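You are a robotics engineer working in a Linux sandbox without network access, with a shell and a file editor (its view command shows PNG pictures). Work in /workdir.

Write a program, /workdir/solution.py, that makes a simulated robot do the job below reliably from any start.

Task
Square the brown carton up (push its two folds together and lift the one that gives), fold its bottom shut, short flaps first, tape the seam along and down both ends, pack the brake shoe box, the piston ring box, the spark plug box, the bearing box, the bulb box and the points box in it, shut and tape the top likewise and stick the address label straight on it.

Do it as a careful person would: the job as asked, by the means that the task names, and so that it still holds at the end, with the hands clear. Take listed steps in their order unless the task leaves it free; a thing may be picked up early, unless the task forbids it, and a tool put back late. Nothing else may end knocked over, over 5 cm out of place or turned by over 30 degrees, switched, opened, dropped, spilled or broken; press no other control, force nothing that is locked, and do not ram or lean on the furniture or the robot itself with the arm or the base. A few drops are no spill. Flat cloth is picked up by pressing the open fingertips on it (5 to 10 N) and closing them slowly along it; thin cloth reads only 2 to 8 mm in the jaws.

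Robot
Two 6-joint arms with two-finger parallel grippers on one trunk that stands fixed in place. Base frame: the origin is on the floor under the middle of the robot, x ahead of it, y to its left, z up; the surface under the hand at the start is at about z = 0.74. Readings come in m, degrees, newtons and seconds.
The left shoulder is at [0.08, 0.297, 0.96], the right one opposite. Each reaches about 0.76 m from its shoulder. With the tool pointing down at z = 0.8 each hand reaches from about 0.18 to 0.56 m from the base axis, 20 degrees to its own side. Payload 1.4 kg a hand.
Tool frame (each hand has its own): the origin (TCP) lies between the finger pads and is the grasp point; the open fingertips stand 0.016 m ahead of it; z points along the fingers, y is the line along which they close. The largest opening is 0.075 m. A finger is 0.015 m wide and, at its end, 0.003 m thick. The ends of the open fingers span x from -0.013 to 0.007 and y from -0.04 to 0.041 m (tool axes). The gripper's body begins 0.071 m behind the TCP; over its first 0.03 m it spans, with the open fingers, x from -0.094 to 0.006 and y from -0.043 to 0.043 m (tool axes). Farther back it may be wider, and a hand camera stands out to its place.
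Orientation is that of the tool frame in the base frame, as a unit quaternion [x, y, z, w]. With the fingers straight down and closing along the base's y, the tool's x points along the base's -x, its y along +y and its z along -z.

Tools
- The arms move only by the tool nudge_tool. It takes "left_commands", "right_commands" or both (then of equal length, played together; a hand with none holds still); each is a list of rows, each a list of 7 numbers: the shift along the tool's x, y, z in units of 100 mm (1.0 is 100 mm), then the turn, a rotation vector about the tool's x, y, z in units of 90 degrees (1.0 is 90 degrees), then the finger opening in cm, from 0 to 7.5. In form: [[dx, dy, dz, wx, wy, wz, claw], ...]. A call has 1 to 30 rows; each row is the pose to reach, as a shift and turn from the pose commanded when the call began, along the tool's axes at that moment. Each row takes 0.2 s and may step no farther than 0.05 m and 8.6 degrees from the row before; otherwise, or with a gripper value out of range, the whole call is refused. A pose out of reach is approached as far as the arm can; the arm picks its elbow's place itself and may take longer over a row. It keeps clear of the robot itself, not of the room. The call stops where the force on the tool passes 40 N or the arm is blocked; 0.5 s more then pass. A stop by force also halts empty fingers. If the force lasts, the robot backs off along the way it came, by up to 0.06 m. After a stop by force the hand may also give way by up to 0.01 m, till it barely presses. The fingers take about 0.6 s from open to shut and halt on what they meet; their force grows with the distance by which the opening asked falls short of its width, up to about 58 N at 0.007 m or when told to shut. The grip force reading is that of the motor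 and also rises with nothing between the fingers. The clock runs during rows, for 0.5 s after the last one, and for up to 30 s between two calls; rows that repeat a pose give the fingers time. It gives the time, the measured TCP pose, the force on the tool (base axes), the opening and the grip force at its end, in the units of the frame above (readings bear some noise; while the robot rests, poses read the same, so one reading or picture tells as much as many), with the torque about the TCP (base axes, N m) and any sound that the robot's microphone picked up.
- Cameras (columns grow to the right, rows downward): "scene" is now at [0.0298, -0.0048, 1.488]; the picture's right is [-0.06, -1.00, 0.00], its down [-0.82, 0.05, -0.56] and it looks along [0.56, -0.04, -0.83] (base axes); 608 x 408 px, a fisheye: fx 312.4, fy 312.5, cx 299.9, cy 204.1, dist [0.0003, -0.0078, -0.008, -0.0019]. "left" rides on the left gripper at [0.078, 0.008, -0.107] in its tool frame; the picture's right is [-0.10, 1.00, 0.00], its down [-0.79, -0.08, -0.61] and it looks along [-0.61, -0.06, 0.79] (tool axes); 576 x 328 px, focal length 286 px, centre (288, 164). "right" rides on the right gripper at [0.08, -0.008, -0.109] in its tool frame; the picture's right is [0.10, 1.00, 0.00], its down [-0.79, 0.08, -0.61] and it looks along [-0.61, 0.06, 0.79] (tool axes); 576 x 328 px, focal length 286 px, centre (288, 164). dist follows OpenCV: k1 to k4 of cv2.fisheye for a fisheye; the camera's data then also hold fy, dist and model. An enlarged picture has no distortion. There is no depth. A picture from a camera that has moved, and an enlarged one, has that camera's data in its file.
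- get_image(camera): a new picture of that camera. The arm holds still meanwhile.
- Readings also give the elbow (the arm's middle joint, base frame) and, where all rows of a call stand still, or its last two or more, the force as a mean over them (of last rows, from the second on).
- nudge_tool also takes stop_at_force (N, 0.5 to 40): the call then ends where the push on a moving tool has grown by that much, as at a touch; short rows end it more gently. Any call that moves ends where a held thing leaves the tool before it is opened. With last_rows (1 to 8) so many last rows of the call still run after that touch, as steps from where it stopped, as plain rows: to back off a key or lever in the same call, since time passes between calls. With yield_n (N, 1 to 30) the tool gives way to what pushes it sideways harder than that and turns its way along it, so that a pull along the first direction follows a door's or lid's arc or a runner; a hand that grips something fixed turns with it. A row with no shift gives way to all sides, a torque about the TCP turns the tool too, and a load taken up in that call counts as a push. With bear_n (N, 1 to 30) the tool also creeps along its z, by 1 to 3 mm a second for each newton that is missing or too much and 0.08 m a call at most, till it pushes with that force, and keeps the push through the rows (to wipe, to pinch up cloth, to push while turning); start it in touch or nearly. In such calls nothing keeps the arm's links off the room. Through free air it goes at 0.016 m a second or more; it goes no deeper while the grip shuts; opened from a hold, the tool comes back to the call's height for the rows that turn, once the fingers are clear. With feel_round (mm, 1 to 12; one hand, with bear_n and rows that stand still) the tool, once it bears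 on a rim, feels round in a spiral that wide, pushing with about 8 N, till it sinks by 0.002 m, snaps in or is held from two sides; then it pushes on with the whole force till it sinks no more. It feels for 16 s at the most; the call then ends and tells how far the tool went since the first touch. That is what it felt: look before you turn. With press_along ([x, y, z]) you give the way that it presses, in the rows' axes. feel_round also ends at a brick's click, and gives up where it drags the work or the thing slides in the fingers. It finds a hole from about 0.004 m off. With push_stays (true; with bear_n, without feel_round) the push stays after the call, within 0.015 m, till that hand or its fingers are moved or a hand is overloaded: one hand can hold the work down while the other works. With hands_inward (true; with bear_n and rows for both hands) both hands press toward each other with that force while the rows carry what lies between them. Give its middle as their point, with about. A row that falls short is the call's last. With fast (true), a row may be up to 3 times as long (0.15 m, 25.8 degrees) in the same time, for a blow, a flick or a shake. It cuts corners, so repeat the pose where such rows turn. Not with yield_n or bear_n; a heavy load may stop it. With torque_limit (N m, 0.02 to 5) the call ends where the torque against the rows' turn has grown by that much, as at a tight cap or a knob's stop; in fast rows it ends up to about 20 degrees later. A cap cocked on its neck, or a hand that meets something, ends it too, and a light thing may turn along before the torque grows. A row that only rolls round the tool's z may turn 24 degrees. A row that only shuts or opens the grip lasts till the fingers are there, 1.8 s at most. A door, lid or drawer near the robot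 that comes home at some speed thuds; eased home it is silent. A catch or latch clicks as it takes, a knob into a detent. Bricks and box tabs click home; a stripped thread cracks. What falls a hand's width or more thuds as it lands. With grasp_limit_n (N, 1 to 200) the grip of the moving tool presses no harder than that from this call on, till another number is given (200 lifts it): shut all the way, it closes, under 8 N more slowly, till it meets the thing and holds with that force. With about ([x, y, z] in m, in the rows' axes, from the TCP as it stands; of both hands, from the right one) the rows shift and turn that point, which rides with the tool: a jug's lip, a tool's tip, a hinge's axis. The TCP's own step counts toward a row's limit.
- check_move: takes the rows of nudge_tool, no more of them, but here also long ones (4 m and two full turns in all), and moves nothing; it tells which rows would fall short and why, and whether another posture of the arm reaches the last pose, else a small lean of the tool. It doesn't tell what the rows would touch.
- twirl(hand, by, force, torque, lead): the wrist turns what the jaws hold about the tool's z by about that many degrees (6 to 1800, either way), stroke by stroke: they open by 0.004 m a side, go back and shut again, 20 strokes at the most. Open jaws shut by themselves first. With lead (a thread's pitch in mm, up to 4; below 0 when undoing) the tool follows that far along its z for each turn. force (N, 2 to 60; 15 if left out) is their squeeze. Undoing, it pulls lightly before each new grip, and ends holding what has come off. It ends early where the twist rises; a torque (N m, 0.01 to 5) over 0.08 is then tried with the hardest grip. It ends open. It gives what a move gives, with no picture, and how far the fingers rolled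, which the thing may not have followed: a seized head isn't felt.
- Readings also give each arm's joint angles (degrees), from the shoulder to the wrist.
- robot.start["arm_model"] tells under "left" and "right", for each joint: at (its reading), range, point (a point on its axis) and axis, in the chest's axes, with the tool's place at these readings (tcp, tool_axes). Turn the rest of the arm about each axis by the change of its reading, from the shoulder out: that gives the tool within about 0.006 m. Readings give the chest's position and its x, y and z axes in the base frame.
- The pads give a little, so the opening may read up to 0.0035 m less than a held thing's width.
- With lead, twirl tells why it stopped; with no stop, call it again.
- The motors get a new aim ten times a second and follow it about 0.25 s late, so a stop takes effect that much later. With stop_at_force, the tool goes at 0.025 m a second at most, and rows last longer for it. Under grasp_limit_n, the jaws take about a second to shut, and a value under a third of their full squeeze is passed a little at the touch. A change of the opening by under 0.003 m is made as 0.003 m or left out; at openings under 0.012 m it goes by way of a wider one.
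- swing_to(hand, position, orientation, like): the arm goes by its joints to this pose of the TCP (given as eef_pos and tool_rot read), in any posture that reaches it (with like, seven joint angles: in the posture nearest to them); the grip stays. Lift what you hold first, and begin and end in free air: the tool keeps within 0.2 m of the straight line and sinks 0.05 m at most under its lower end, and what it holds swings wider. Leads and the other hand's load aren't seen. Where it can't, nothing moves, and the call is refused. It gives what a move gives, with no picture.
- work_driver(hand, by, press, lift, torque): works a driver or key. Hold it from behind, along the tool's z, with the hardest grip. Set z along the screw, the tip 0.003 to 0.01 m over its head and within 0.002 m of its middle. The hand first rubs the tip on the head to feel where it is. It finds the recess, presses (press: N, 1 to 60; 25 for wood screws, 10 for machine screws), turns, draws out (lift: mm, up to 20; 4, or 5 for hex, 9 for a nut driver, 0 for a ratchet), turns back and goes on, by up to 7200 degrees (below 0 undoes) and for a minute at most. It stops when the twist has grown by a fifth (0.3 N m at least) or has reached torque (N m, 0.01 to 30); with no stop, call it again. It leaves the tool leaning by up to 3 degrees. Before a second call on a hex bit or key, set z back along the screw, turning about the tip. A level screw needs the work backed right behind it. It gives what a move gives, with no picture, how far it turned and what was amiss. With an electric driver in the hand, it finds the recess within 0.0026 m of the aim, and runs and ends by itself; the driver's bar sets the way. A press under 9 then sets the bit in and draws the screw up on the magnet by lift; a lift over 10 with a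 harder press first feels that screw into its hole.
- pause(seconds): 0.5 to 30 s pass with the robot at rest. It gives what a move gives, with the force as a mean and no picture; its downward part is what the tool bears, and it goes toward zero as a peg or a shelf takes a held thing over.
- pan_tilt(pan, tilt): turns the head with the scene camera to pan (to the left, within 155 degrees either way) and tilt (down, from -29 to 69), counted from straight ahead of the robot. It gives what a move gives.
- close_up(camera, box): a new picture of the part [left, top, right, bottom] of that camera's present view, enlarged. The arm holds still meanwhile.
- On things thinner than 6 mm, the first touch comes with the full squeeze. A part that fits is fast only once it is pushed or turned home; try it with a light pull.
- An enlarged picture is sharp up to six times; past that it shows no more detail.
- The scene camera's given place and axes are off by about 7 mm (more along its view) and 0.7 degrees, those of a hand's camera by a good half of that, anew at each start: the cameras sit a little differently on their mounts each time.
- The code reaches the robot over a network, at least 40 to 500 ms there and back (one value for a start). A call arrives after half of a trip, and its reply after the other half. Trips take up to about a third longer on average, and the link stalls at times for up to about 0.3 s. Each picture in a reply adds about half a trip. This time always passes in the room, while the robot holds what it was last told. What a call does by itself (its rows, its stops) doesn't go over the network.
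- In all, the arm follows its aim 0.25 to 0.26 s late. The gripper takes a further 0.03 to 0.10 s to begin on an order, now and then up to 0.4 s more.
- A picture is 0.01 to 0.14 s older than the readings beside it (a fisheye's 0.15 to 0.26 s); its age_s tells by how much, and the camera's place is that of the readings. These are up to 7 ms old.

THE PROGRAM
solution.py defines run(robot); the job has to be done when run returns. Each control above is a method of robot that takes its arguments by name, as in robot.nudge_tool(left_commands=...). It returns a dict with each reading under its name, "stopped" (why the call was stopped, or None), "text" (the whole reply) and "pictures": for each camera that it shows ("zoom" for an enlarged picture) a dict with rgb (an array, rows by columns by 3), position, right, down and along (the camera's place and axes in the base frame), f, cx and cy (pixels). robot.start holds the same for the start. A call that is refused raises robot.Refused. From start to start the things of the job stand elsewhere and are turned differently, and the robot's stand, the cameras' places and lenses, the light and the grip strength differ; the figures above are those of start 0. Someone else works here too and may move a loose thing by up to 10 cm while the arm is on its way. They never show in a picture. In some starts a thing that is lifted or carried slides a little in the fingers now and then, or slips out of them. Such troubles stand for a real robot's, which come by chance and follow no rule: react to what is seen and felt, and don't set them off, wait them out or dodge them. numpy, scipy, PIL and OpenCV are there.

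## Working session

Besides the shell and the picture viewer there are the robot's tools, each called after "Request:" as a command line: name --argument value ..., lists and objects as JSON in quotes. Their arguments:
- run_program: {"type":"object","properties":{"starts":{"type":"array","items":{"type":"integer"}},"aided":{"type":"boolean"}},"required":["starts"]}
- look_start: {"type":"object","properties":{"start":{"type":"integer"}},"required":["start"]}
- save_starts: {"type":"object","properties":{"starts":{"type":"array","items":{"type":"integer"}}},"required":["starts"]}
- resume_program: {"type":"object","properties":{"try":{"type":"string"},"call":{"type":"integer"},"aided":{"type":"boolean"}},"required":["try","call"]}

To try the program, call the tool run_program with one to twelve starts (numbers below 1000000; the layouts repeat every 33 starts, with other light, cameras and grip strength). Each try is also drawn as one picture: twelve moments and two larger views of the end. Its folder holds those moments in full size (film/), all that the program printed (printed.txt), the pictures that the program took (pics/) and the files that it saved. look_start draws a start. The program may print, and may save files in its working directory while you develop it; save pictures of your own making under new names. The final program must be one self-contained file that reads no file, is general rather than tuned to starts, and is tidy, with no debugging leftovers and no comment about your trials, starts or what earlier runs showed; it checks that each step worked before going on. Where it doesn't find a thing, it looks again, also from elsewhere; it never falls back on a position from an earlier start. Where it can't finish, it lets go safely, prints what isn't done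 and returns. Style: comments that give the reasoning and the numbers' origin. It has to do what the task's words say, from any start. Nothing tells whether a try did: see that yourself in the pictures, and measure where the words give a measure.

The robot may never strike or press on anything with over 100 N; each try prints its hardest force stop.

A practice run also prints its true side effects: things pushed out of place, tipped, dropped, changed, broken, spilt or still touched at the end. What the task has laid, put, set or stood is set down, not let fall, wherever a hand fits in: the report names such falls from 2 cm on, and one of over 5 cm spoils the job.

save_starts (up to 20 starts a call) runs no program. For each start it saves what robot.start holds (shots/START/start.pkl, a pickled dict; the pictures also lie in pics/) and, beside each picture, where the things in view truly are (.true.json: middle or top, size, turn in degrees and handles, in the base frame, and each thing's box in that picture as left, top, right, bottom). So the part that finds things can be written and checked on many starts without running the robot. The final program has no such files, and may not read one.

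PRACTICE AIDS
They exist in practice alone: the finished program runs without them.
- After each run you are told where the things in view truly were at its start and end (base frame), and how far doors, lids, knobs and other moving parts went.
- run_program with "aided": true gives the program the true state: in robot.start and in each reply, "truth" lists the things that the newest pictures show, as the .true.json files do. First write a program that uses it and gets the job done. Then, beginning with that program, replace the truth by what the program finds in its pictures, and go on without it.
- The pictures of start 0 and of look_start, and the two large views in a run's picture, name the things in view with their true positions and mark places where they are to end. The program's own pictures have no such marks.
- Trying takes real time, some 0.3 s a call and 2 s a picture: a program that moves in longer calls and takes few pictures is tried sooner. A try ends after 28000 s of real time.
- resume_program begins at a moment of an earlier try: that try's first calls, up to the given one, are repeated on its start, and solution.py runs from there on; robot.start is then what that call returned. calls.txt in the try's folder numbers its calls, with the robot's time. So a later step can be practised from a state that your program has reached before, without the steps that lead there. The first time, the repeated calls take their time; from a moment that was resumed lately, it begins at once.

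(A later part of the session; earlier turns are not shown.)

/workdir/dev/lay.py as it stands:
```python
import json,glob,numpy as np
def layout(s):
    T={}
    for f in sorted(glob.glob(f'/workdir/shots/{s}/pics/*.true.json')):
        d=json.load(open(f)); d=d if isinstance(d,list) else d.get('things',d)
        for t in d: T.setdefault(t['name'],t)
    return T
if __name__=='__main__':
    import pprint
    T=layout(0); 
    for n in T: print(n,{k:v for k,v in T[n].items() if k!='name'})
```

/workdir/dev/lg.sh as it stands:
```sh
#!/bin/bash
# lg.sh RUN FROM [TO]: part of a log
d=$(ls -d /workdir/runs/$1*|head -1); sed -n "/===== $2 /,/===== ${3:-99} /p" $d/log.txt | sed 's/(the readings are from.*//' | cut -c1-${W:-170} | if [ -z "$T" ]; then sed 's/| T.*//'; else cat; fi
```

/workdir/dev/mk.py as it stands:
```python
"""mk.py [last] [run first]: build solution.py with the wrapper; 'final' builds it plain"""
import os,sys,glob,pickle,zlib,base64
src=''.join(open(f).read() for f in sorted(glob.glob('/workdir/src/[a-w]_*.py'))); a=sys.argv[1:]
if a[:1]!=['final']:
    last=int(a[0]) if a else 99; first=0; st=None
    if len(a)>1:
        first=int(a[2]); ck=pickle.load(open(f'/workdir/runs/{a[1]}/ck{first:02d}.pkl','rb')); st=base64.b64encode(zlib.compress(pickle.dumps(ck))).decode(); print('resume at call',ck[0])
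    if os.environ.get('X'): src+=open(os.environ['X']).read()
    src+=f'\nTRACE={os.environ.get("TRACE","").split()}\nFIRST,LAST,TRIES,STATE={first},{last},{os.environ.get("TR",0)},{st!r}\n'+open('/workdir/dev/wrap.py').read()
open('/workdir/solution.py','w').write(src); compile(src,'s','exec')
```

```bash
cd /workdir/src; cat g_boxes.py
```

```text
# ------------------------------------------------------------------------------------------ boxes

@dataclass
class Berth:
    """A box's place in the carton and how it is held for it.

    The hand fits into the carton only upright and in its near half, and its camera stops it 4 cm
    above the floor. So a box is taken by its near end with the fingers tilted forwards: with the
    hand upright again, its far end reaches down to the floor.
    """

    along: float  # where along the carton
    lean: float  # of the hand towards the nearer end wall, to keep its body off it
    floor: float  # the height of what it is put on, above the carton's floor
    tilt: float  # of the fingers when they take it
    height: float  # of the fingertips above its underside
    inset: float  # of the fingertips from its near end


# The low boxes go to the ends and the stack to the middle, which leaves the short flaps room to be
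# bent in past level.
BERTHS = {
    "spark plug box": Berth(-0.077, -18, 0, 20, 0.013, 0.022),
    "points box": Berth(0.075, 18, 0, 20, 0.011, 0.018),
    "brake shoe box": Berth(-0.032, 0, 0, 10, 0.019, 0.026),
    "bulb box": Berth(0.026, 0, 0, 10, 0.021, 0.02),
    "bearing box": Berth(0, 0, 0.038, 0, 0.009, 0.02),
    "piston ring box": Berth(0, 0, 0.06, 0, 0.007, 0.02),
}
BOX_GRIP = 20  # N: holds the heaviest box by its end, and dents none


@dataclass
class Grasp:
    """A way to take a box across its y, or with arrays for fields, many ways."""

    box: Block
    tilt: float  # of the fingers, towards the box's x
    inset: float
    height: float
    lean: float = 0.0  # the jaws may be out of level and askew; shutting, they bring the box round
    skew: float = 0.0

    @property
    def jaws(self):
        return min(WIDE, 2 * self.box.half[1] + 0.024)

    def pose(self):
        box, inset, height = self.box, np.array(self.inset)[..., None], np.array(self.height)[..., None]
        return (box.centre + (inset - box.half[0]) * box.axes[..., 0] + (height - box.half[2]) * Z,
                box.axes @ rot(Z, self.skew) @ rot(X, self.lean) @ rot(Y, -self.tilt) @ DOWN)

    def ease(self, bench, arm, things):
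        return bench.ease_from_above(arm, *self.pose(), things, self.jaws)

    def pick(self, index):
        return replace(self, **{key: value[index] for key, value in vars(self).items()
                                if isinstance(value, np.ndarray)})


def facings(box):
    """The box with its x along each way from which the jaws can span it."""
    turns = [Block(box.centre, box.axes @ rot(Z, 90 * k), box.half[[k % 2, 1 - k % 2, 2]])
             for k in range(4)]
    return [turn for turn in turns if 2 * turn.half[1] < WIDE - 0.015]


def packing_grasp(bench, name, box, things):
    """The left hand's grasp for putting a box in its berth, or None if it lies awkwardly."""
    berth, found = BERTHS[name], [(0.6, None)]
    tilts = np.arange(-5.0, min(berth.tilt + 21, 31), 5)
    for facing in facings(box):
        if facing.half[0] >= facing.half[1] and facing.axes[0, 0] > -0.3:
            grasps = Grasp(facing, tilts, berth.inset, berth.height)
            ease = grasps.ease(bench, bench.left, things)
            merit = np.minimum(ease, 1.1) - 0.01 * abs(tilts - berth.tilt) * (ease > 0.9)
            found.append((merit.max(), grasps.pick(merit.argmax())))
    return max(found, key=lambda f: f[0])[1]


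def carrying_grasps(bench, box, things):
    """The plainest grasp for each arm, facing and tilt, the best first."""
    found = []
    for arm, facing in product(bench.arms, facings(box)):
        half = facing.half
        tilt, inset, lean, skew = grid(range(-10, 59, 4), (0.009, 0.014, 0.022, min(half[0], 0.04)),
                                       (-16, -7, 0, 7, 16), (-20, 0, 20))
        grasps = Grasp(facing, tilt, inset, 0, lean, skew)
        # The lower finger stays 4 mm off the table and the upper one 6 mm below the box's top.
        rise = grasps.jaws / 2 * abs(sin(lean))
        grasps.height = np.maximum(0.005 + 0.007 * abs(sin(tilt)) + rise, half[2])
        grasps.height = np.maximum(grasps.height, (2 * half[2] - 0.007 - rise) * (tilt > 50))
        ease = grasps.ease(bench, arm, things)
        usable = (ease > 0.4) & (grasps.height + rise < 2 * half[2] - 0.006)
        merit = (np.minimum(ease, 1.2) - 0.006 * abs(tilt) - 0.02 * abs(lean) - 0.02 * abs(skew)
                 + np.minimum(inset / half[0], 0.7) - 0.2 * (half[0] < half[1]))
        for low in range(-10, 59, 12):
            if (group := np.flatnonzero(usable & (tilt >= low) & (tilt < low + 12))).size:
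                best = group[merit[group].argmax()]
                found.append((merit[best], arm, grasps.pick(best)))
    return sorted(found, key=lambda f: -f[0])


def take_box(bench, arm, name, grasp):
    box = grasp.box
    bench.descend(arm, name, Goal(*grasp.pose(), grasp.jaws))
    axes = (rot(Y, -grasp.tilt) @ DOWN).T
    centre = axes @ ((box.centre - arm.tip) @ box.axes * (1, 0, 1))  # the jaws centre it
    bench.lift(arm, Load(name, Block(centre, axes, box.half), box, 2 * box.half[1]), BOX_GRIP)


def free_places(bench, box, things):
    """A stack of places at which a box and the fingers beside it have room."""
    edge, cell = bench.eyes.edge, 0.005
    xs, ys = np.arange(edge - 0.1, 0.85, cell), np.arange(-0.25, 0.8, cell)
    cells = grid(xs, ys, [TABLE + 0.004], [0]).T.reshape(len(xs), len(ys), 4)
    room = np.min([thing.gap(cells) for thing in things] + [cells[..., 0] - edge + 0.022], 0)
    x, y, yaw = grid(np.arange(edge + 0.04, 0.68, 0.015), np.arange(-0.1, 0.64, 0.015),
                     range(-105, 106, 15))
    centres, axes = np.c_[x, y, x * 0 + TABLE + box.half[2]], rot(Z, yaw)
    footprint = grid(np.linspace(-1, 1, 7), np.linspace(-1, 1, 5), [0]) * (box.half + 0.014 * Y)[:, None]
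    covered = (centres[..., None] + axes @ footprint)[:, :2] - vec(xs[0], ys[0])[:, None]
    free = room[tuple(np.rint(covered / cell).astype(int).swapaxes(0, 1))].min(1) > 0.019
    return Block(centres[free], axes[free], box.half)


def awkwardness(bench, place, zone):
    """How bad a place, or each of a stack, is for a box that the left hand is to pack: in metres
    from the best one, which is straight ahead of the left arm with the box pointing at it."""
    askew = bearing(place.axes[..., 0]) - bearing(place.centre - bench.left.base)
    askew = wrap(askew + 90 * (place.half[0] < place.half[1]), 90 if np.ptp(place.half[:2]) == 0 else 180)
    return (norm(place.centre[..., :2] - (0.42, 0.38)) + 0.001 * abs(askew)
            + 0.5 * intrudes(place, zone))


def intrudes(place, zone):
    points = grid(np.linspace(-1, 1, 5), (-1, 0, 1), [0]).T * place.half
    points = place.centre[..., None, :] + points @ np.swapaxes(place.axes, -1, -2)
    spheres = np.concatenate([points, 0 * points[..., :1]], -1)
    return np.any([part.gap(spheres).min(-1) < 0 for part in zone], 0)


def carry_box(bench, name, zone):
    """Carry a box out of the zone to where it can be taken for packing, or else part of the way.
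    False if no arm can make it lie better than it does."""
    box = bench.items[name]
    things = bench.things(box)
    later = bench.things(box, bench.carton) + packing_place(bench).blocks()

    def cost(place):
        return awkwardness(bench, place, zone) + 0.3 * (not packing_grasp(bench, name, place, later))

    bar, plan = cost(box) - 0.04, None
    grasps = carrying_grasps(bench, box, things)
    for merit, arm, grasp in grasps[:8]:
        handicap = 0.3 * (grasps[0][0] - merit)
        places = free_places(bench, grasp.box, things)
        rough = awkwardness(bench, places, zone) + handicap
        reached = slack(arm.inverse(*replace(grasp, box=places, lean=0, skew=0).pose())) > 8
        order = [k for k in np.argsort(rough) if reached[k] and rough[k] < bar][:900]
        places = Block(places.centre[order], places.axes[order], places.half)
        ease = replace(grasp, box=places, lean=0, skew=0).ease(bench, arm, things)
        for k in np.flatnonzero(ease > min(0.7, grasp.height / 0.02))[:40]:
            place = Block(places.centre[k], places.axes[k], places.half)
            if rough[order[k]] < bar and (full := cost(place) + handicap) < bar:
                bar, plan = full, (arm, grasp, place)
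    if plan:
        arm, grasp, place = plan
        take_box(bench, arm, name, grasp)
        bench.put_down(arm, place)
        if place.half[0] < place.half[1]:
            bench.items[name] = lying(place.centre, yaw_of(place) + 90, box.half)
    return bool(plan)


def turn_box(bench, name):
    """Push one end of a far box that lies crosswise, so that its other end swings towards the arm.
    Pushed at an end, a bar turns about the point 0.21 of its length past its middle."""
    box = bench.items[name]
    things, half = bench.things(box), box.half
    tilt, roll = grid(range(10, 71, 10), (-90, -45, 0, 45, 90))
    found = [(0.5, None, None)]
    for arm in bench.arms:
        out = bearing(box.centre - arm.base)
        askew = wrap(out - yaw_of(box), 180)
        if abs(askew) < 30 or half[0] < 0.03:
            continue
        sense, pivot = np.sign(askew), box.centre - 0.42 * half[0] * heading(out - askew)
        yaws = out - np.linspace(askew, 15 * sense, 6)
        stages = [lying(pivot + 0.42 * half[0] * heading(yaw), yaw, half) for yaw in yaws]
        tips = [stage.centre + stage.axes @ vec(half[0] - 0.01, -sense * (half[1] + gap), 0.013 - half[2])
                for stage, gap in zip(stages[:1] + stages + stages[-1:], (0.02, *[0.002] * 6, 0.015))]
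        axes = tilted(out, tilt, roll)
        ease = np.minimum(bench.ease_from_above(arm, tips[0], axes, things + [box], 0),
                          bench.ease_from_above(arm, tips[-2], axes, things, 0))
        merit = np.minimum(ease, 1.2) - 0.003 * tilt - 0.001 * abs(roll)
        if min(part.gap(stages[-1].points()).min() for part in bench.fixtures) > 0:
            found.append((merit.max(), arm, [Goal(tip, axes[merit.argmax()], 0) for tip in tips], stages))
    _, arm, path, *stages = max(found, key=lambda f: f[0])
    if arm:
        bench.descend(arm, name, path[0])
        bench.rig.move({arm: path[1:]}, step=0.006)
        bench.items[name] = stages[0][-1]
        bench.rig.move({arm: path[-1].moved(0.07 * Z)})
    return bool(arm)


def shift_box(bench, name, zone, depth=2):
    """Make one move towards a better place for a box. If the hands can't get at it, first move
    one of those that lie before it."""
    box = bench.see(name)
    if carry_box(bench, name, zone) or turn_box(bench, name):
        bench.rest()
        bench.see(name)
        return
    out = bearing(box.centre - bench.left.base)
    lane = lying(box.centre - 0.07 * heading(out), out, vec(0.15, 0.085, 0.05))
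    others = [other for other in bench.boxes() if other != name and intrudes(bench.items[other], [lane])]
    if not others or not depth:
        raise Trouble(f"the {name} can't be got at")
    nearest = min(others, key=lambda other: norm(bench.items[other].centre - lane.centre))
    shift_box(bench, nearest, zone + [lane], depth - 1)


def packing_place(bench):
    """Where the carton stands for packing: near and a little to the left, for the left hand."""
    return Carton(vec(max(0.39, bench.eyes.edge + 0.075), max(0.08, bench.spot[1]), 0), 0, inverted=False)


def squaring_place(bench):
    """Where the flat carton is squared: the right hand needs room between it and the gun."""
    return Tube(vec(bench.spot[0] + 0.025, max(0.02, beside_gun(bench) + 0.34), 0), 0, 0)


def make_room(bench):
    """Clear the boxes from where the carton will be squared and turned, and from behind there."""
    x, y = squaring_place(bench).centre[:2]
    left = packing_place(bench).centre[1] + 0.11
    zone = [lying((0.5, left - 0.4), 0, vec(0.4, 0.4, 0.05)),
            lying((x - 0.01, max(y + 0.19, left + 0.04) - 0.4), 0, vec(0.16, 0.4, 0.05)),
            lying((x + 0.045, y + 0.15), 0, vec(0.06, 0.1, 0.05))]  # the left hand lies low here
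    # Boxes are put down 5 mm clear of the zone, so that one put a little short may stay.
    wider = [replace(part, half=part.half + 0.005) for part in zone]
    for _ in range(3 * len(BOXES)):
        amiss = [name for name in BOXES if intrudes(bench.items[name], zone)]
        if not amiss:
            return
        name = min(amiss, key=lambda name: norm(bench.items[name].centre - bench.left.base))
        bench.attempt(shift_box, name, wider)
    raise Trouble("there is no good place for the " + name)


def pack_box(bench, name, grasp):
    rig, arm, berth, carton = bench.rig, bench.left, BERTHS[name], bench.carton
    take_box(bench, arm, name, grasp)
    held = arm.load.thing
    axes = carton.axes @ rot(X, berth.lean) @ rot(Y, 3) @ DOWN
    # The box ends 10 mm from the near wall, and the hand's body as far from the far one.
    hangs = -(held.corners() @ axes[2]).min()
    height = max(TABLE + 2 * CARD + berth.floor + hangs, 0.785 + 0.0003 * abs(berth.lean))
    inside = Goal(carton.at(-0.038, berth.along, 0) * FLAT + height * Z, axes, 0)
    clear = carton.top + FLAP + 0.015 + hangs

    def at(z):
        return inside.moved(axes[:, 2] * (z - height) / axes[2, 2])

    bench.approach({arm: at(clear)})
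    bench.check_hold(arm)
    for z in np.linspace(clear, height, 4)[1:]:
        rig.move({arm: at(z)}, step=0.012, turn=4, hold=1)
        arm.correct([X, Y] if z < height + 0.01 else np.eye(3))
    bench.let_go(arm, arm.load.width + 0.007)
    rig.move({arm: at(clear)}, step=0.015)
    bench.rest(arm)


def pack_next(bench):
    """Pack a box that lies handy, or else make one lie so. The stack comes last."""
    slide(bench, packing_place(bench))
    lowest = min(BERTHS[name].floor for name in bench.boxes())
    names = sorted((name for name in bench.boxes() if BERTHS[name].floor == lowest),
                   key=lambda name: norm(bench.items[name].centre - bench.left.base))

    def grasp(name):
        return packing_grasp(bench, name, bench.items[name], bench.things(bench.items[name]))

    name = next(filter(grasp, names), names[0])
    bench.see(name)
    if grasp(name):
        pack_box(bench, name, grasp(name))
    else:
        carton = bench.carton.blocks()[0]  # the carton hides what lies close behind it
        shift_box(bench, name, [Block(carton.centre + 0.08 * X, carton.axes, carton.half + (0.1, 0.03, 0))])


def pack(bench):
    for _ in range(4 * len(BOXES)):
        if not bench.boxes():
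            return
        bench.attempt(pack_next)
    raise Trouble("the boxes don't come to hand")
```

```bash
cd /workdir/dev; TR=1 python mk.py 10 076_start0 9
```

```text
resume at call 538
```

Request:
resume_program --try "076_start0" --call 538 --aided true

```text
start 0: the program ran to its end; ended at 1094 s after 96 calls; force stops 0; side effects: pk shoes is still touched; picture: runs/077_start0/film.png
truly, at the start (base frame, m): brown carton middle [0.344, 0.078, 0.742], turned -83.0 degrees; brake shoe box middle [0.569, 0.407, 0.758], turned 79.0 degrees; brown carton inside top [0.299, 0.073, 0.818], turned -83.0 degrees; piston ring box middle [0.601, 0.225, 0.749], turned -52.0 degrees; spark plug box middle [0.479, 0.257, 0.753], turned 71.0 degrees; bearing box middle [0.683, 0.36, 0.751], turned 177.0 degrees; bulb box middle [0.35, 0.361, 0.759], turned -169.0 degrees; points box middle [0.346, 0.254, 0.752], turned 110.0 degrees; address label middle [0.535, -0.438, 0.815], turned -96.0 degrees; brown carton back bottom flap middle [0.273, -0.081, 0.751], turned to 0.0 degrees (shut 90.0, open 0.0); brown carton back wall middle [0.361, -0.071, 0.751], turned to 178.0 degrees (shut 90.0, open 0.0); brown carton front bottom flap middle [0.255, 0.068, 0.742], turned to 0.0 degrees (shut 90.0, open 0.0); brown carton left bottom flap middle [0.255, 0.103, 0.748], turned to 0.0 degrees (shut 90.0, open 0.0); brown carton left wall middle [0.339, 0.113, 0.748], turned to 2.0 degrees (shut 90.0, open 0.0); brown carton back top flap middle [0.449, -0.06, 0.751], turned to 0.0 degrees (shut 90.0, open 0.0); brown carton left top flap middle [0.424, 0.123, 0.748], turned to 0.0 degrees (shut 90.0, open 0.0)
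truly, at the end (base frame, m): brown carton middle [0.465, 0.08, 0.792], turned -91.0 degrees; brake shoe box middle [0.382, 0.046, 0.977], turned -3.0 degrees; piston ring box middle [0.496, 0.437, 0.749], turned 0.0 degrees; spark plug box middle [0.366, -0.003, 0.76], turned -10.0 degrees; bearing box middle [0.683, 0.36, 0.751], turned 177.0 degrees; bulb box middle [0.363, 0.086, 0.763], turned -174.0 degrees; address label middle [0.535, -0.438, 0.815], turned -96.0 degrees; brown carton back top flap middle [0.311, 0.077, 0.881], turned to 0.0 degrees (shut 90.0, open 0.0); brown carton right top flap middle [0.385, -0.033, 0.877], turned to 0.0 degrees (shut 90.0, open 0.0); brown carton front top flap middle [0.465, 0.08, 0.881], turned to -0.3 degrees (shut 90.0, open 0.0); brown carton left top flap middle [0.39, 0.19, 0.877], turned to 0.6 degrees (shut 90.0, open 0.0); brown carton back wall middle [0.311, 0.077, 0.792], turned to 92.6 degrees (shut 90.0, open 0.0); brown carton right wall middle [0.385, -0.033, 0.792], turned to 87.4 degrees (shut 90.0, open 0.0); brown carton left wall middle [0.39, 0.19, 0.792], turned to 87.4 degrees (shut 90.0, open 0.0); brown carton right bottom flap middle [0.384, 0.005, 0.746], turned to 90.0 degrees (shut 90.0, open 0.0); brown carton front bottom flap middle [0.426, 0.081, 0.742], turned to 90.2 degrees (shut 90.0, open 0.0)
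truly, parts that move: brown carton back bottom flap turns from 90 (shut) to 0 (open) degrees: 0 at the start, 0 to 90.4 on the way, 90.3 at the end; brown carton back wall turns from 90 (shut) to 0 (open) degrees: 178 at the start, 92.6 to 178 on the way, 92.6 at the end; brown carton front bottom flap turns from 90 (shut) to 0 (open) degrees: 0 at the start, 0 to 90.4 on the way, 90.2 at the end; brown carton left bottom flap turns from 90 (shut) to 0 (open) degrees: 0 at the start, 0 to 91.9 on the way, 90 at the end; brown carton left wall turns from 90 (shut) to 0 (open) degrees: 2 at the start, 2 to 87.4 on the way, 87.4 at the end; brown carton back top flap turns from 90 (shut) to 0 (open) degrees: 0 at the start, -2 to 0 on the way, 0 at the end; brown carton left top flap turns from 90 (shut) to 0 (open) degrees: 0 at the start, 0 to 0.6 on the way, 0.6 at the end; brown carton right bottom flap turns from 90 (shut) to 0 (open) degrees: 93.3 at the start, 90 to 93.3 on the way, 90 at the end
Stopped: the carton is not to be seen. Not done: packing the boxes, folding the short top flaps, folding the long top flaps, taping the top, sticking on the label, putting the tape gun back
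calls 634 t 1093.6 real 614
```

```bash
cd /workdir/src; cat f_bench.py; cut -c1-200 /tmp/dry1.txt | uniq | tail -n 5; ps aux | grep dry.py | head -3
```

```text
# ------------------------------------------------------------------------------------------ bench

# High and to the sides, where the arms hide nothing on the table.
REST = {"left": vec(-15, 0, 80, 45, 90, 0), "right": vec(0, 0, 80, 45, 90, 0)}
# Whatever lies about on the table unnoticed stays below this layer.
CLUTTER = Block(vec(0.6, 0, TABLE), np.eye(3), vec(0.42, 1, 0.035))


class Bench:
    """The robot at the table, and what it knows of the things on it."""

    def __init__(self, robot):
        self.rig = Rig(robot)
        self.left, self.right = self.arms = self.rig.arms
        self.eyes = Eyes(self.rig)
        self.fixtures = [wall_at(-0.385)]  # until the wall is seen: just beyond the right shoulder
        self.items = {}  # the gun and the boxes by name, while they lie on the table
        self.carton = self.label = self.feeder = None
        self.spot = self.gun_home = None

    def loose(self, *without):
        return [thing for thing in (self.carton, self.feeder, *self.items.values())
                if thing and not any(thing is other for other in without)]

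    def things(self, *without):
        return self.fixtures + [block for thing in self.loose(*without) for block in thing.blocks()]

    def boxes(self):
        return [name for name in BOXES if name in self.items]

    def go(self, goals):
        self.rig.travel(goals, self.things() + [CLUTTER])

    def rest(self, *arms):
        self.go({arm: Goal(*arm.chain(REST[arm.name])[:2]) for arm in arms or self.arms})

    def ease(self, arm, tips, axes, things, opening):
        """How easy poses are to take: 1 with 8 degrees left in each joint and 6 mm of room."""
        q = arm.inverse(tips, axes)
        ease = slack(q) / 8
        if (ok := ease > 0).any():
            ease[ok] = np.minimum(ease[ok], self.rig.clearance(arm, q[ok], things, opening) / 0.006)
        return ease

    def ease_from_above(self, arm, tips, axes, things, opening):
        return np.minimum(*(self.ease(arm, tips + up * Z, axes, things, opening) for up in (0, 0.06)))

    def see_carton(self, *guesses):
        others = [part for thing in self.items.values() for part in thing.parts()]
        self.carton = self.eyes.seek("the carton", self.eyes.carton, guesses or [self.carton], others)
        return self.carton

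    def glance(self, name):
        """The gun or a box near where it was, or None."""
        if name == GUN:
            return self.eyes.gun(self.items[GUN].origin)
        return name in self.items and self.eyes.box(name, self.items[name], self.carton)

    def see(self, name):
        def find():
            return self.glance(name) or name != GUN and self.eyes.boxes([name], self.carton).get(name)

        self.items[name] = self.eyes.seek("the " + name, find)
        return self.items[name]

    def approach(self, goals):
        """Bring the hands next to the carton, and make sure that it is still there."""
        before = self.carton
        self.go(goals)
        self.rig.settle(*goals)
        if shifted(before, self.see_carton()):
            raise Trouble("the carton has moved")
        self.carton = before  # the view without the arms in it was the better one

    def descend(self, arm, name, goal):
        """Bring a hand down to the gun or a box, having made sure that it is still there."""
        rig, before = self.rig, self.items[name]
        period = 360 if name == GUN else 90
        self.go({arm: goal.moved(0.07 * Z)})
        seen = self.glance(name)
        if not seen or shifted(before, seen, 0.009, 10, period):  # or else the hand hides it
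            self.rest(arm)
            if shifted(before, self.see(name), 0.004, 5, period):
                raise Trouble(f"the {name} has moved")
            self.go({arm: goal.moved(0.07 * Z)})
        rig.move({arm: goal.moved(0.035 * Z)}, step=0.015)
        rig.settle(arm)
        rig.move({arm: goal}, step=0.008, hold=1)
        arm.correct()
        rig.move({arm: goal}, hold=1)

    def lift(self, arm, load, force):
        """Shut the jaws on a thing and lift it."""
        jaws = arm.aim.jaws
        self.rig.grip(arm, 0, force)
        arm.load = load
        if not arm.holds():
            self.let_go(arm, jaws)
            raise Trouble(f"the {load.name} is not in the hand")
        del self.items[load.name]
        self.rig.move({arm: arm.aim.moved(0.075 * Z)}, step=0.012)
        self.check_hold(arm)

    def check_hold(self, arm):
        if not arm.holds():
            load, arm.load = arm.load, None
            self.items[load.name] = load.source  # the search for it starts there
            raise Trouble(f"the {load.name} has slipped out of the hand")

    def let_go(self, arm, opening):
        self.rig.grip(arm, opening)
        arm.load = None

    def put_down(self, arm, place):
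        rig, load, goal = self.rig, arm.load, arm.holding(place)
        self.go({arm: goal.moved(0.07 * Z)})
        self.check_hold(arm)
        rig.move({arm: goal.moved(0.025 * Z)}, step=0.015)
        rig.settle(arm)
        rig.move({arm: goal.moved(0.002 * Z)}, step=0.006, hold=1)
        arm.load = replace(load, weight=0)  # the hand sinks until the table bears the thing
        rig.move({arm: goal.moved(-0.002 * Z)}, hold=1)
        self.let_go(arm, min(WIDE, load.width + 0.026))
        self.items[load.name] = place
        rig.move({arm: arm.aim.moved(0.08 * Z)})

    def back_off(self):
        """Stop pushing, draw the hands away, put back what they hold, and go to rest."""
        for arm in self.arms:
            arm.trim = np.zeros(3)
        self.rig.move({arm: Goal(arm.tip, arm.axes) for arm in self.arms})
        for arm, _ in product(self.arms, range(6)):
            if self.rig.clearance(arm, arm.joints, self.things()) < 0.015:
                away = 0.02 * (Z - arm.axes[:, 2])
                self.rig.move({arm: arm.aim.moved(away)}, step=0.01)
        for arm in sorted(self.arms, key=lambda arm: bool(arm.load)):
            if arm.load and arm.load.source:
                self.put_down(arm, arm.load.source)
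            self.rest(arm)
            if self.rig.adrift:
                self.rig.anchor(arm)
        self.rig.adrift = False

    def attempt(self, action, *args, tries=4):
        """Do action(bench, *args); after trouble, back off and begin it anew."""
        troubled = False
        for left in reversed(range(tries)):
            try:
                if troubled:
                    self.back_off()
                return action(self, *args)
            except (Trouble, self.rig.robot.Refused) as trouble:
                if not left:
                    raise Trouble(trouble) from trouble
                print(f"{trouble}; trying again")
                troubled = True


def survey(bench):
    """Find everything. Where to look first follows from the table's near edge and its right end."""
    eyes = bench.eyes
    eyes.seek("the carton", eyes.balance)
    eyes.seek("the instruction card", eyes.room)
    corner = vec(eyes.edge, eyes.wall, 0)
    bench.see_carton(bench.carton or Tube(corner + vec(0.15, 0.58, 0), 0, 0))
    bench.label = eyes.seek("the label", eyes.label, corner + vec(0.33, 0.1, 0), LABEL_HEIGHT, 0.5)
    bench.feeder = feeder_of(bench.label)
    bench.items = eyes.boxes(BOXES, bench.carton)
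    bench.items[GUN] = eyes.seek("the tape gun", eyes.gun, corner + vec(0.22, 0.22, Gun.HEIGHT))
    for name in BOXES.keys() - bench.items.keys():
        bench.see(name)
    bench.fixtures = [wall_at(eyes.wall), eyes.card, *eyes.clutter(bench.loose())]
    # Both arms work best at x = 0.41 straight ahead; the carton has to stay on the table as it
    # is turned there, and clear of the gun.
    bench.spot = vec(np.clip(0.41, eyes.edge + 0.105, eyes.edge + 0.19),
                     max(0.03, beside_gun(bench) + 0.16), 0)


def beside_gun(bench):
    return max(block.corners()[:, 1].max() for block in bench.items[GUN].blocks())


def touch_table(bench, arm, axes):
    """Set the shut fingertips on a free part of the table; False if there is none in reach."""
    tips = grid(np.arange(bench.eyes.edge + 0.03, 0.66, 0.02), np.arange(-0.42, 0.43, 0.02),
                [TABLE + 0.04]).T
    # Judged 4 cm higher, things and all, so that the table itself does not count. Until now the
    # hand's place is in doubt by 1.5 cm.
    things = [Block(thing.centre + 0.04 * Z, thing.axes, thing.half + 0.008) for thing in bench.things()]
    ease = np.minimum(bench.ease(arm, tips, axes, things, 0) / 4,
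                      slack(arm.inverse(tips - 0.06 * Z, axes)) / 15)
    best = np.argmax(np.minimum(ease, 1) - 0.5 * norm(tips[:, :2] - (0.42, 0.1 * arm.side)))
    if ease[best] < 0.7:
        return False
    bench.go({arm: Goal(tips[best] + 0.02 * Z, axes, 0)})
    # Aimed 18 mm below the table, the fingers touch it for certain, with about 3 N.
    bench.rig.move({arm: Goal(tips[best] - 0.02 * Z, axes)}, step=0.012)
    bench.rig.move({arm: Goal(tips[best] - 0.058 * Z, axes)}, step=0.005, hold=2)
    return True


def calibrate(bench):
    """Bring the head camera and both arms into agreement with each other and with the table.

    Each hand shows its fingertips to the camera in several postures, and touches the table in
    some. Least squares then gives the camera's mounting error and each arm's joint offsets.
    """
    rig, eyes = bench.rig, bench.eyes
    sights, touches = [], []

    def show(arm):
        if seen := eyes.fingertip(arm):
            sights.append((arm, arm.joints, *seen))

    for arm in bench.arms:
        side = arm.side
        for towards, tilt, roll in ((-20, 10, 0), (-90, 48, -60), (-10, 36, 0)):
            if touch_table(bench, arm, tilted(towards * side, tilt, roll * side)):
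                touches.append((arm, arm.joints))
                show(arm)
                rig.move({arm: arm.aim.moved(0.08 * Z)})
        for along, height, tilt, roll in ((0.1, 0.84, 50, -130), (-0.04, 0.86, 55, -40),
                                          (0.06, 0.98, 55, -100)):
            # On the line from the camera to the carton, the fingers stand out against it.
            behind = bench.carton.at(-0.03, along * side - 0.075, TABLE)
            tip = lerp(behind, eyes.head["position"],
                       (height - TABLE) / (eyes.head["position"][2] - TABLE))
            bench.go({arm: Goal(tip, tilted(-80 * side, tilt, roll * side), 0)})
            show(arm)
        bench.rest(arm)

    def misfit(x):
        """In standard deviations: 1 mm for a measurement, and for the unknowns what the robot's
        description leads one to expect. Only the first wrist joint is off by whole degrees."""
        eyes.mount = x[:6] * vec(0.005, 0.005, 0.007, 0.45, 0.45, 0.45)
        for arm, p in zip(bench.arms, x[6:].reshape(2, 8)):
            arm.calibrate(np.r_[p[:5] * vec(0.4, 0.4, 0.4, 3, 1), 0], p[5:] * 0.002)
        errors = []
        for arm, q, view, pixel in sights:
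            view.remount(eyes.mount)
            tip = arm.chain(q)[0]
            errors += list((view.project(tip) - pixel) / view.scale(tip))
        for arm, q in touches:
            tip, axes, _, _ = arm.chain(q)
            errors.append(tip[2] + (FINGERS @ axes[2]).min() - TABLE)
        return np.r_[np.array(errors) / 0.001, x]

    if min(sum(sight[0] is arm for sight in sights) for arm in bench.arms) < 3:
        raise Trouble("the fingertips were not seen often enough")
    misfit(least_squares(misfit, np.zeros(22), loss="soft_l1", f_scale=2).x)


def get_ready(bench):
    bench.rest()
    survey(bench)
    calibrate(bench)
    survey(bench)


   sticking on the label  {'rgun': -0.001, 'rfeeder': 0.002, 'rwall': -0.014, 'lean': (29, 'right', [0.34, -0.02, 0.86], 'miss 0'), 'arms': 0.005}
   putting the tape gun back  {} >0.54,-0.25
== start 32 0.293 -0.633
the points box can't be got at; trying again
   making room TROUBLE the points box can't be got at ['l:spa(-2,40)', '>0.42,0.38', 'l:bea(2,22)', '>0.47,0.32', 'r:pis(38,22)', '>0.44,0.23', 'STUCK pis', 'l:bul(38,35)', '>0.68,0.38', 'l:pis(-2,22)
agent    11528  0.0  0.0   4320  2608 ?        S    11:35   0:00 grep dry.py
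```

View /workdir/runs/077_start0/film.png

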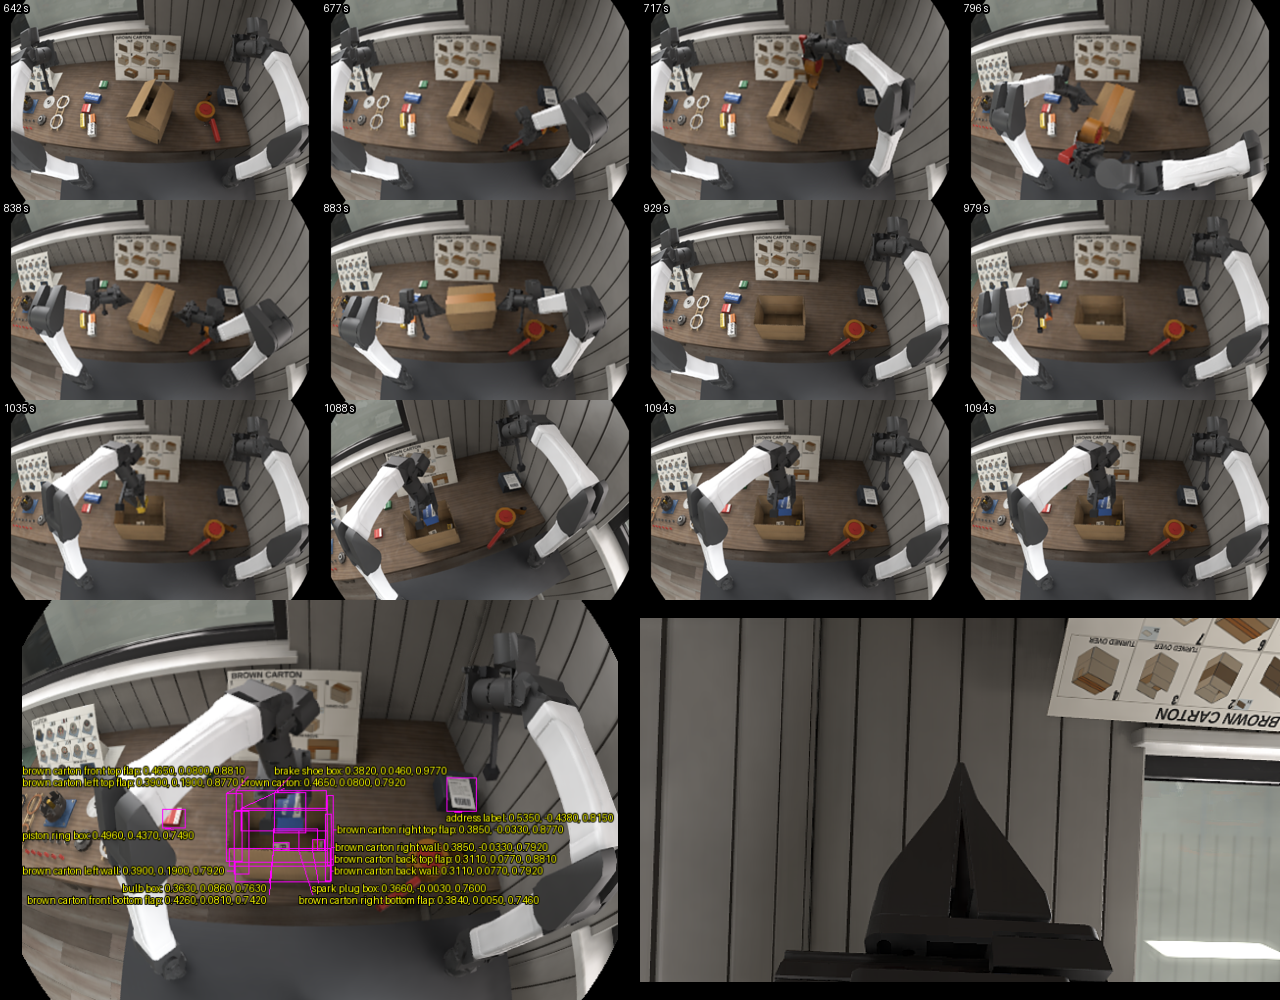

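```bash
cd /workdir; ls runs/077_start0 | head -60 | tr '\n' ' '; W=170 dev/lg.sh 077 0 | tail -n 130 | cut -c1-170
```

```text
calls.txt ck09.pkl eyes.pkl film film.png log.txt o541_carton.jpg o555_carton.jpg o562_carton.jpg o576_carton.jpg o583_carton.jpg o588_box.jpg o601_carton.jpg o608_carton.jpg o624_carton.jpg o628_carton.jpg o632_carton.jpg pics printed.txt solution.py 
```

```bash
cd /workdir; cat dev/lg.sh; cut -c1-200 runs/077_start0/log.txt | head -150
```

```text
#!/bin/bash
# lg.sh RUN FROM [TO]: part of a log
d=$(ls -d /workdir/runs/$1*|head -1); sed -n "/===== $2 /,/===== ${3:-99} /p" $d/log.txt | sed 's/(the readings are from.*//' | cut -c1-${W:-170} | if [ -z "$T" ]; then sed 's/| T.*//'; else cat; fi
540  928.5 ===== 9 packing the boxes real 377
540  928.5 > slide
541  928.5 carton Carton [ 0.382  0.077 -1.     2.625 -1.25   0.     0.     1.25 ] T[0.541 0.079 0.792] y-1 t90 rw=87
542  928.5 bulb box [0.345 0.362 0.759] y11 err [-5.  1.  0.] 0
542  928.5 > pack_box bulb box
542  928.5 > take_box bulb box
544  932.9 bulb box [0.345 0.362 0.759] y11 err [-5.  1.  0.] 0
545  934.2      l [0.334 0.361 0.8  ] e[4 2 4] r1 o63.6 | T[0.541 0.079 0.792] y-1 t90 fbf=90 lbf=90 rw=87
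546  935.2      l [0.33  0.36  0.796] e[0 0 0] r0 o63.6 | T[0.541 0.079 0.792] y-1 t90 fbf=90 lbf=90 rw=87
547  937.0      l [0.331 0.36  0.762] e[1 1 1] r1 o63.6 | T[0.541 0.079 0.792] y-1 t90 fbf=90 lbf=90 rw=87
548  938.0      l [0.33  0.359 0.76 ] e[ 0  0 -1] r1 o63.6 | T[0.541 0.079 0.792] y-1 t90 fbf=90 lbf=90 rw=87
549  941.2      l [0.329 0.359 0.759] e[-1 -1 -2] r0 o39.0 | T[0.541 0.079 0.792] y-1 t90 fbf=90 lbf=90 rw=87
550  943.2      l [0.323 0.357 0.826] e[ -8  -2 -10] r1 o39.0 | T[0.541 0.079 0.792] y-1 t90 fbf=90 lbf=90 rw=87
552  948.4      l [0.354 0.106 0.963] e[ 0  2 -1] r4 o39.0 | T[0.541 0.079 0.792] y-1 t90 fbf=90 lbf=90 rw=87
553  949.4      l [0.356 0.104 0.964] e[2 0 0] r4 o39.0 | T[0.541 0.079 0.792] y-1 t90 fbf=90 lbf=90 rw=87
554  950.4      l [0.355 0.103 0.964] e[1 0 0] r5 o39.0 | T[0.541 0.079 0.792] y-1 t90 fbf=90 lbf=90 rw=87
555  950.4 carton Carton [ 0.382  0.077 -1.     2.625 -1.25   0.     0.     1.25 ] T[0.541 0.079 0.792] y-1 t90 fbf=90 lbf=90 rw=87
556  952.6      l [0.352 0.102 0.91 ] e[ 1 -2  5] r1 o39.0 | T[0.541 0.079 0.792] y-1 t90 fbf=90 lbf=90 rw=87
557  954.4      l [0.349 0.103 0.846] e[ 2 -1  1] r1 o39.0 | T[0.541 0.079 0.792] y-1 t90 fbf=90 lbf=90 rw=87
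558  956.2      l [0.346 0.103 0.785] e[ 1 -1  0] r1 o39.0 | T[0.541 0.079 0.792] y-1 t90 fbf=90 lbf=90 rbf=90 rw=87
559  957.8      l [0.345 0.103 0.784] e[ 0 -1 -1] r1 o46.8 | T[0.541 0.079 0.792] y-1 t90 fbf=90 lbf=90 rbf=90 rw=87
560  960.8      l [0.35  0.102 0.951] e[ -4  -1 -13] r3 o0.0 | T[0.541 0.079 0.792] y-1 t90 fbf=90 lbf=90 rbf=90 rw=87
561  964.6 > slide
562  964.6 carton Carton [ 0.383  0.077 -1.     2.438 -1.25   0.     0.     1.25 ] T[0.541 0.079 0.792] y-1 t90 fbf=90 lbf=90 rbf=90 rw=87
563  964.6 points box [0.415 0.378 0.752] y16 err [-7.  1.  0.] -0
563  964.6 > pack_box points box
563  964.6 > take_box points box
565  968.9 points box [0.416 0.378 0.752] y16 err [-6.  1.  0.] -0
566  970.2      l [0.409 0.377 0.791] e[3 1 5] r1 o62.4 | T[0.541 0.079 0.792] y-1 t90 fbf=90 lbf=90 rbf=90 rw=87
567  971.2      l [0.407 0.376 0.787] e[1 1 1] r1 o62.4 | T[0.541 0.079 0.792] y-1 t90 fbf=90 lbf=90 rbf=90 rw=87
568  973.0      l [0.407 0.375 0.751] e[1 0 0] r1 o62.4 | T[0.541 0.079 0.792] y-1 t90 fbf=90 lbf=90 rbf=90 rw=87
569  974.0      l [0.407 0.375 0.751] e[1 0 0] r1 o62.4 | T[0.541 0.079 0.792] y-1 t90 fbf=90 lbf=90 rbf=90 rw=87
570  977.2      l [0.406 0.375 0.749] e[ 0  0 -2] r0 o37.1 | T[0.541 0.079 0.792] y-1 t90 fbf=90 lbf=90 rbf=90 rw=87
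571  979.1      l [0.398 0.373 0.814] e[ -8  -2 -12] r1 o37.1 | T[0.541 0.079 0.792] y-1 t90 fbf=90 lbf=90 rbf=90 rw=87
574  987.9      l [0.356 0.097 0.964] e[1 1 2] r15 o37.1 | T[0.541 0.079 0.792] y-1 t90 fbf=90 lbf=90 rbf=90 rw=87
575  988.9      l [0.354 0.098 0.962] e[0 1 0] r15 o37.1 | T[0.541 0.079 0.792] y-1 t90 fbf=90 lbf=90 rbf=90 rw=87
576  988.9 carton Carton [ 0.382  0.077 -1.25   3.    -1.25   0.     0.     1.25 ] T[0.541 0.079 0.792] y-1 t90 fbf=90 lbf=90 rbf=90 rw=87
577  991.6      l [0.35  0.114 0.904] e[-1 -1 -1] r4 o37.1 | T[0.541 0.079 0.792] y-1 t90 fbf=90 lbf=90 rbf=90 rw=87
578  993.6      l [0.35  0.131 0.848] e[ 1 -3  0] r1 o37.1 | T[0.541 0.079 0.792] y-1 t90 fbf=90 lbf=90 rbf=90 rw=87
579  995.6      l [0.348 0.151 0.79 ] e[ 2 -2 -1] r1 o37.1 | T[0.541 0.079 0.792] y-1 t90 fbf=90 lbf=90 rbf=90 rw=87
580  997.1      l [0.349 0.15  0.788] e[ 3 -2 -2] r1 o45.2 | T[0.541 0.079 0.792] y-1 t90 fbf=90 lbf=90 rbf=90 rw=87
581 1000.6      l [0.353 0.103 0.951] e[ -1   6 -11] r12 o0.0 | T[0.541 0.079 0.792] y-1 t90 fbf=90 lbf=90 rbf=90 rw=87
582 1004.7 > slide
583 1004.7 carton Carton [ 0.383  0.077 -1.25   2.812 -1.25   0.     0.     1.25 ] T[0.541 0.079 0.792] y-1 t90 fbf=90 lbf=90 rbf=90 rw=87
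584 1004.7 spark plug box [0.401 0.438 0.753] y16 err [-6.  1.  0.] 0
584 1004.7 > pack_box spark plug box
584 1004.7 > take_box spark plug box
588 1008.9 spark plug box None
590 1013.2 spark plug box [0.401 0.438 0.753] y16 err [-6.  1.  0.] 0
592 1018.1      l [0.383 0.431 0.792] e[4 0 4] r0 o49.5 | T[0.541 0.079 0.792] y-1 t90 fbf=90 lbf=90 rbf=90 rw=87
593 1019.1      l [0.38  0.432 0.79 ] e[1 0 2] r0 o49.5 | T[0.541 0.079 0.792] y-1 t90 fbf=90 lbf=90 rbf=90 rw=87
594 1020.1      l [0.379 0.431 0.788] e[ 0 -1  0] r0 o49.5 | T[0.541 0.079 0.792] y-1 t90 fbf=90 lbf=90 rbf=90 rw=87
595 1021.9      l [0.38  0.433 0.753] e[1 1 0] r0 o49.5 | T[0.541 0.079 0.792] y-1 t90 fbf=90 lbf=90 rbf=90 rw=87
596 1022.9      l [0.378 0.432 0.752] e[-1  0 -1] r0 o49.5 | T[0.541 0.079 0.792] y-1 t90 fbf=90 lbf=90 rbf=90 rw=87
597 1026.1      l [0.378 0.432 0.751] e[-1  0 -2] r0 o25.4 | T[0.541 0.079 0.792] y-1 t90 fbf=90 lbf=90 rbf=90 rw=87
598 1028.1      l [0.372 0.429 0.816] e[ -7  -2 -12] r1 o25.4 | T[0.541 0.079 0.792] y-1 t90 fbf=90 lbf=90 rbf=90 rw=87
600 1035.7      l [0.355 0.061 0.974] e[0 1 0] r0 o25.4 | T[0.541 0.079 0.792] y-1 t90 fbf=90 lbf=90 rbf=90 rw=87
601 1035.7 carton Carton [ 0.383  0.077 -1.25   2.438 -1.25   0.     0.     1.25 ] T[0.541 0.079 0.792] y-1 t90 fbf=90 lbf=90 rbf=90 rw=87
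602 1039.3      l [0.351 0.04  0.913] e[1 0 1] r1 o25.4 | T[0.541 0.079 0.792] y-1 t90 fbf=90 lbf=90 rbf=90 rw=87
603 1041.3      l [0.347 0.02  0.852] e[ 0 -1  0] r1 o25.4 | T[0.541 0.079 0.792] y-1 t90 fbf=90 lbf=90 rbf=90 rw=87
604 1043.3      l [0.344 0.002 0.791] e[1 0 1] r0 o25.4 | T[0.541 0.079 0.792] y-1 t90 fbf=90 lbf=90 rbf=90 rw=87
605 1045.1      l [0.344 0.    0.791] e[ 1 -1  1] r1 o33.1 | T[0.541 0.079 0.792] y-1 t90 fbf=90 lbf=90 rbf=90 rw=87
606 1048.3      l [0.352 0.06  0.959] e[ -3   0 -14] r2 o0.0 | T[0.541 0.079 0.792] y-1 t90 fbf=90 lbf=90 rbf=90 rw=87
607 1052.3 > slide
608 1052.3 carton Carton [ 0.383  0.077 -1.25   2.625 -1.25   0.     0.     1.25 ] T[0.541 0.079 0.792] y-1 t90 fbf=90 lbf=90 rbf=90 rw=87
609 1052.3 brake shoe box [0.563 0.41  0.758] y-101 err [-7. -0.  0.] 0
609 1052.3 > pack_box brake shoe box
609 1052.3 > take_box brake shoe box
611 1056.7 brake shoe box [0.564 0.41  0.758] y-101 err [-6. -0.  0.] 0
612 1058.1      l [0.561 0.382 0.802] e[3 1 8] r1 o74.9 | T[0.541 0.079 0.792] y-1 t90 fbf=90 lbf=90 rbf=90 rw=87
613 1059.1      l [0.557 0.381 0.791] e[-1  0 -3] r0 o74.9 | T[0.541 0.079 0.792] y-1 t90 fbf=90 lbf=90 rbf=90 rw=87
614 1060.0      l [0.557 0.381 0.791] e[-1  0 -3] r0 o74.9 | T[0.541 0.079 0.792] y-1 t90 fbf=90 lbf=90 rbf=90 rw=87
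615 1061.0      l [0.557 0.381 0.793] e[-1  0 -1] r0 o74.9 | T[0.541 0.079 0.792] y-1 t90 fbf=90 lbf=90 rbf=90 rw=87
616 1062.8      l [0.56  0.381 0.766] e[3 0 7] r1 o74.9 | T[0.541 0.079 0.792] y-1 t90 fbf=90 lbf=90 rbf=90 rw=87
617 1063.8      l [0.556 0.381 0.757] e[-1  0 -2] r0 o74.9 | T[0.541 0.079 0.792] y-1 t90 fbf=90 lbf=90 rbf=90 rw=87
618 1067.0      l [0.557 0.382 0.755] e[-1  1 -4] r0 o51.9 | T[0.541 0.079 0.792] y-1 t90 fbf=90 lbf=90 rbf=90 rw=87
619 1069.0      l [0.548 0.38  0.808] e[-10  -2 -26] r3 o51.9 | T[0.541 0.079 0.792] y-1 t90 fbf=90 lbf=90 rbf=90 rw=87
621 1076.3      l [0.354 0.048 0.976] e[ 0  2 -5] r9 o51.9 | T[0.541 0.079 0.792] y-1 t90 fbf=90 lbf=90 rbf=90 rw=87
622 1077.3      l [0.353 0.047 0.98 ] e[-1  1 -1] r10 o51.9 | T[0.541 0.079 0.792] y-1 t90 fbf=90 lbf=90 rbf=90 rw=87
624 1077.3 carton None T[0.541 0.079 0.792] y-1 t90 fbf=90 lbf=90 rbf=90 rw=87
628 1082.3 carton None T[0.541 0.079 0.792] y-1 t90 fbf=90 lbf=90 rbf=90 rw=87
632 1087.9 carton None T[0.541 0.079 0.792] y-1 t90 fbf=90 lbf=90 rbf=90 rw=87
634 1093.6 PRINT Stopped: the carton is not to be seen. Not done: packing the boxes, folding the short top flaps, folding the long top flaps, taping the top, sticking on the label, putting the tape gu
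634 1093.6 END real 614
```

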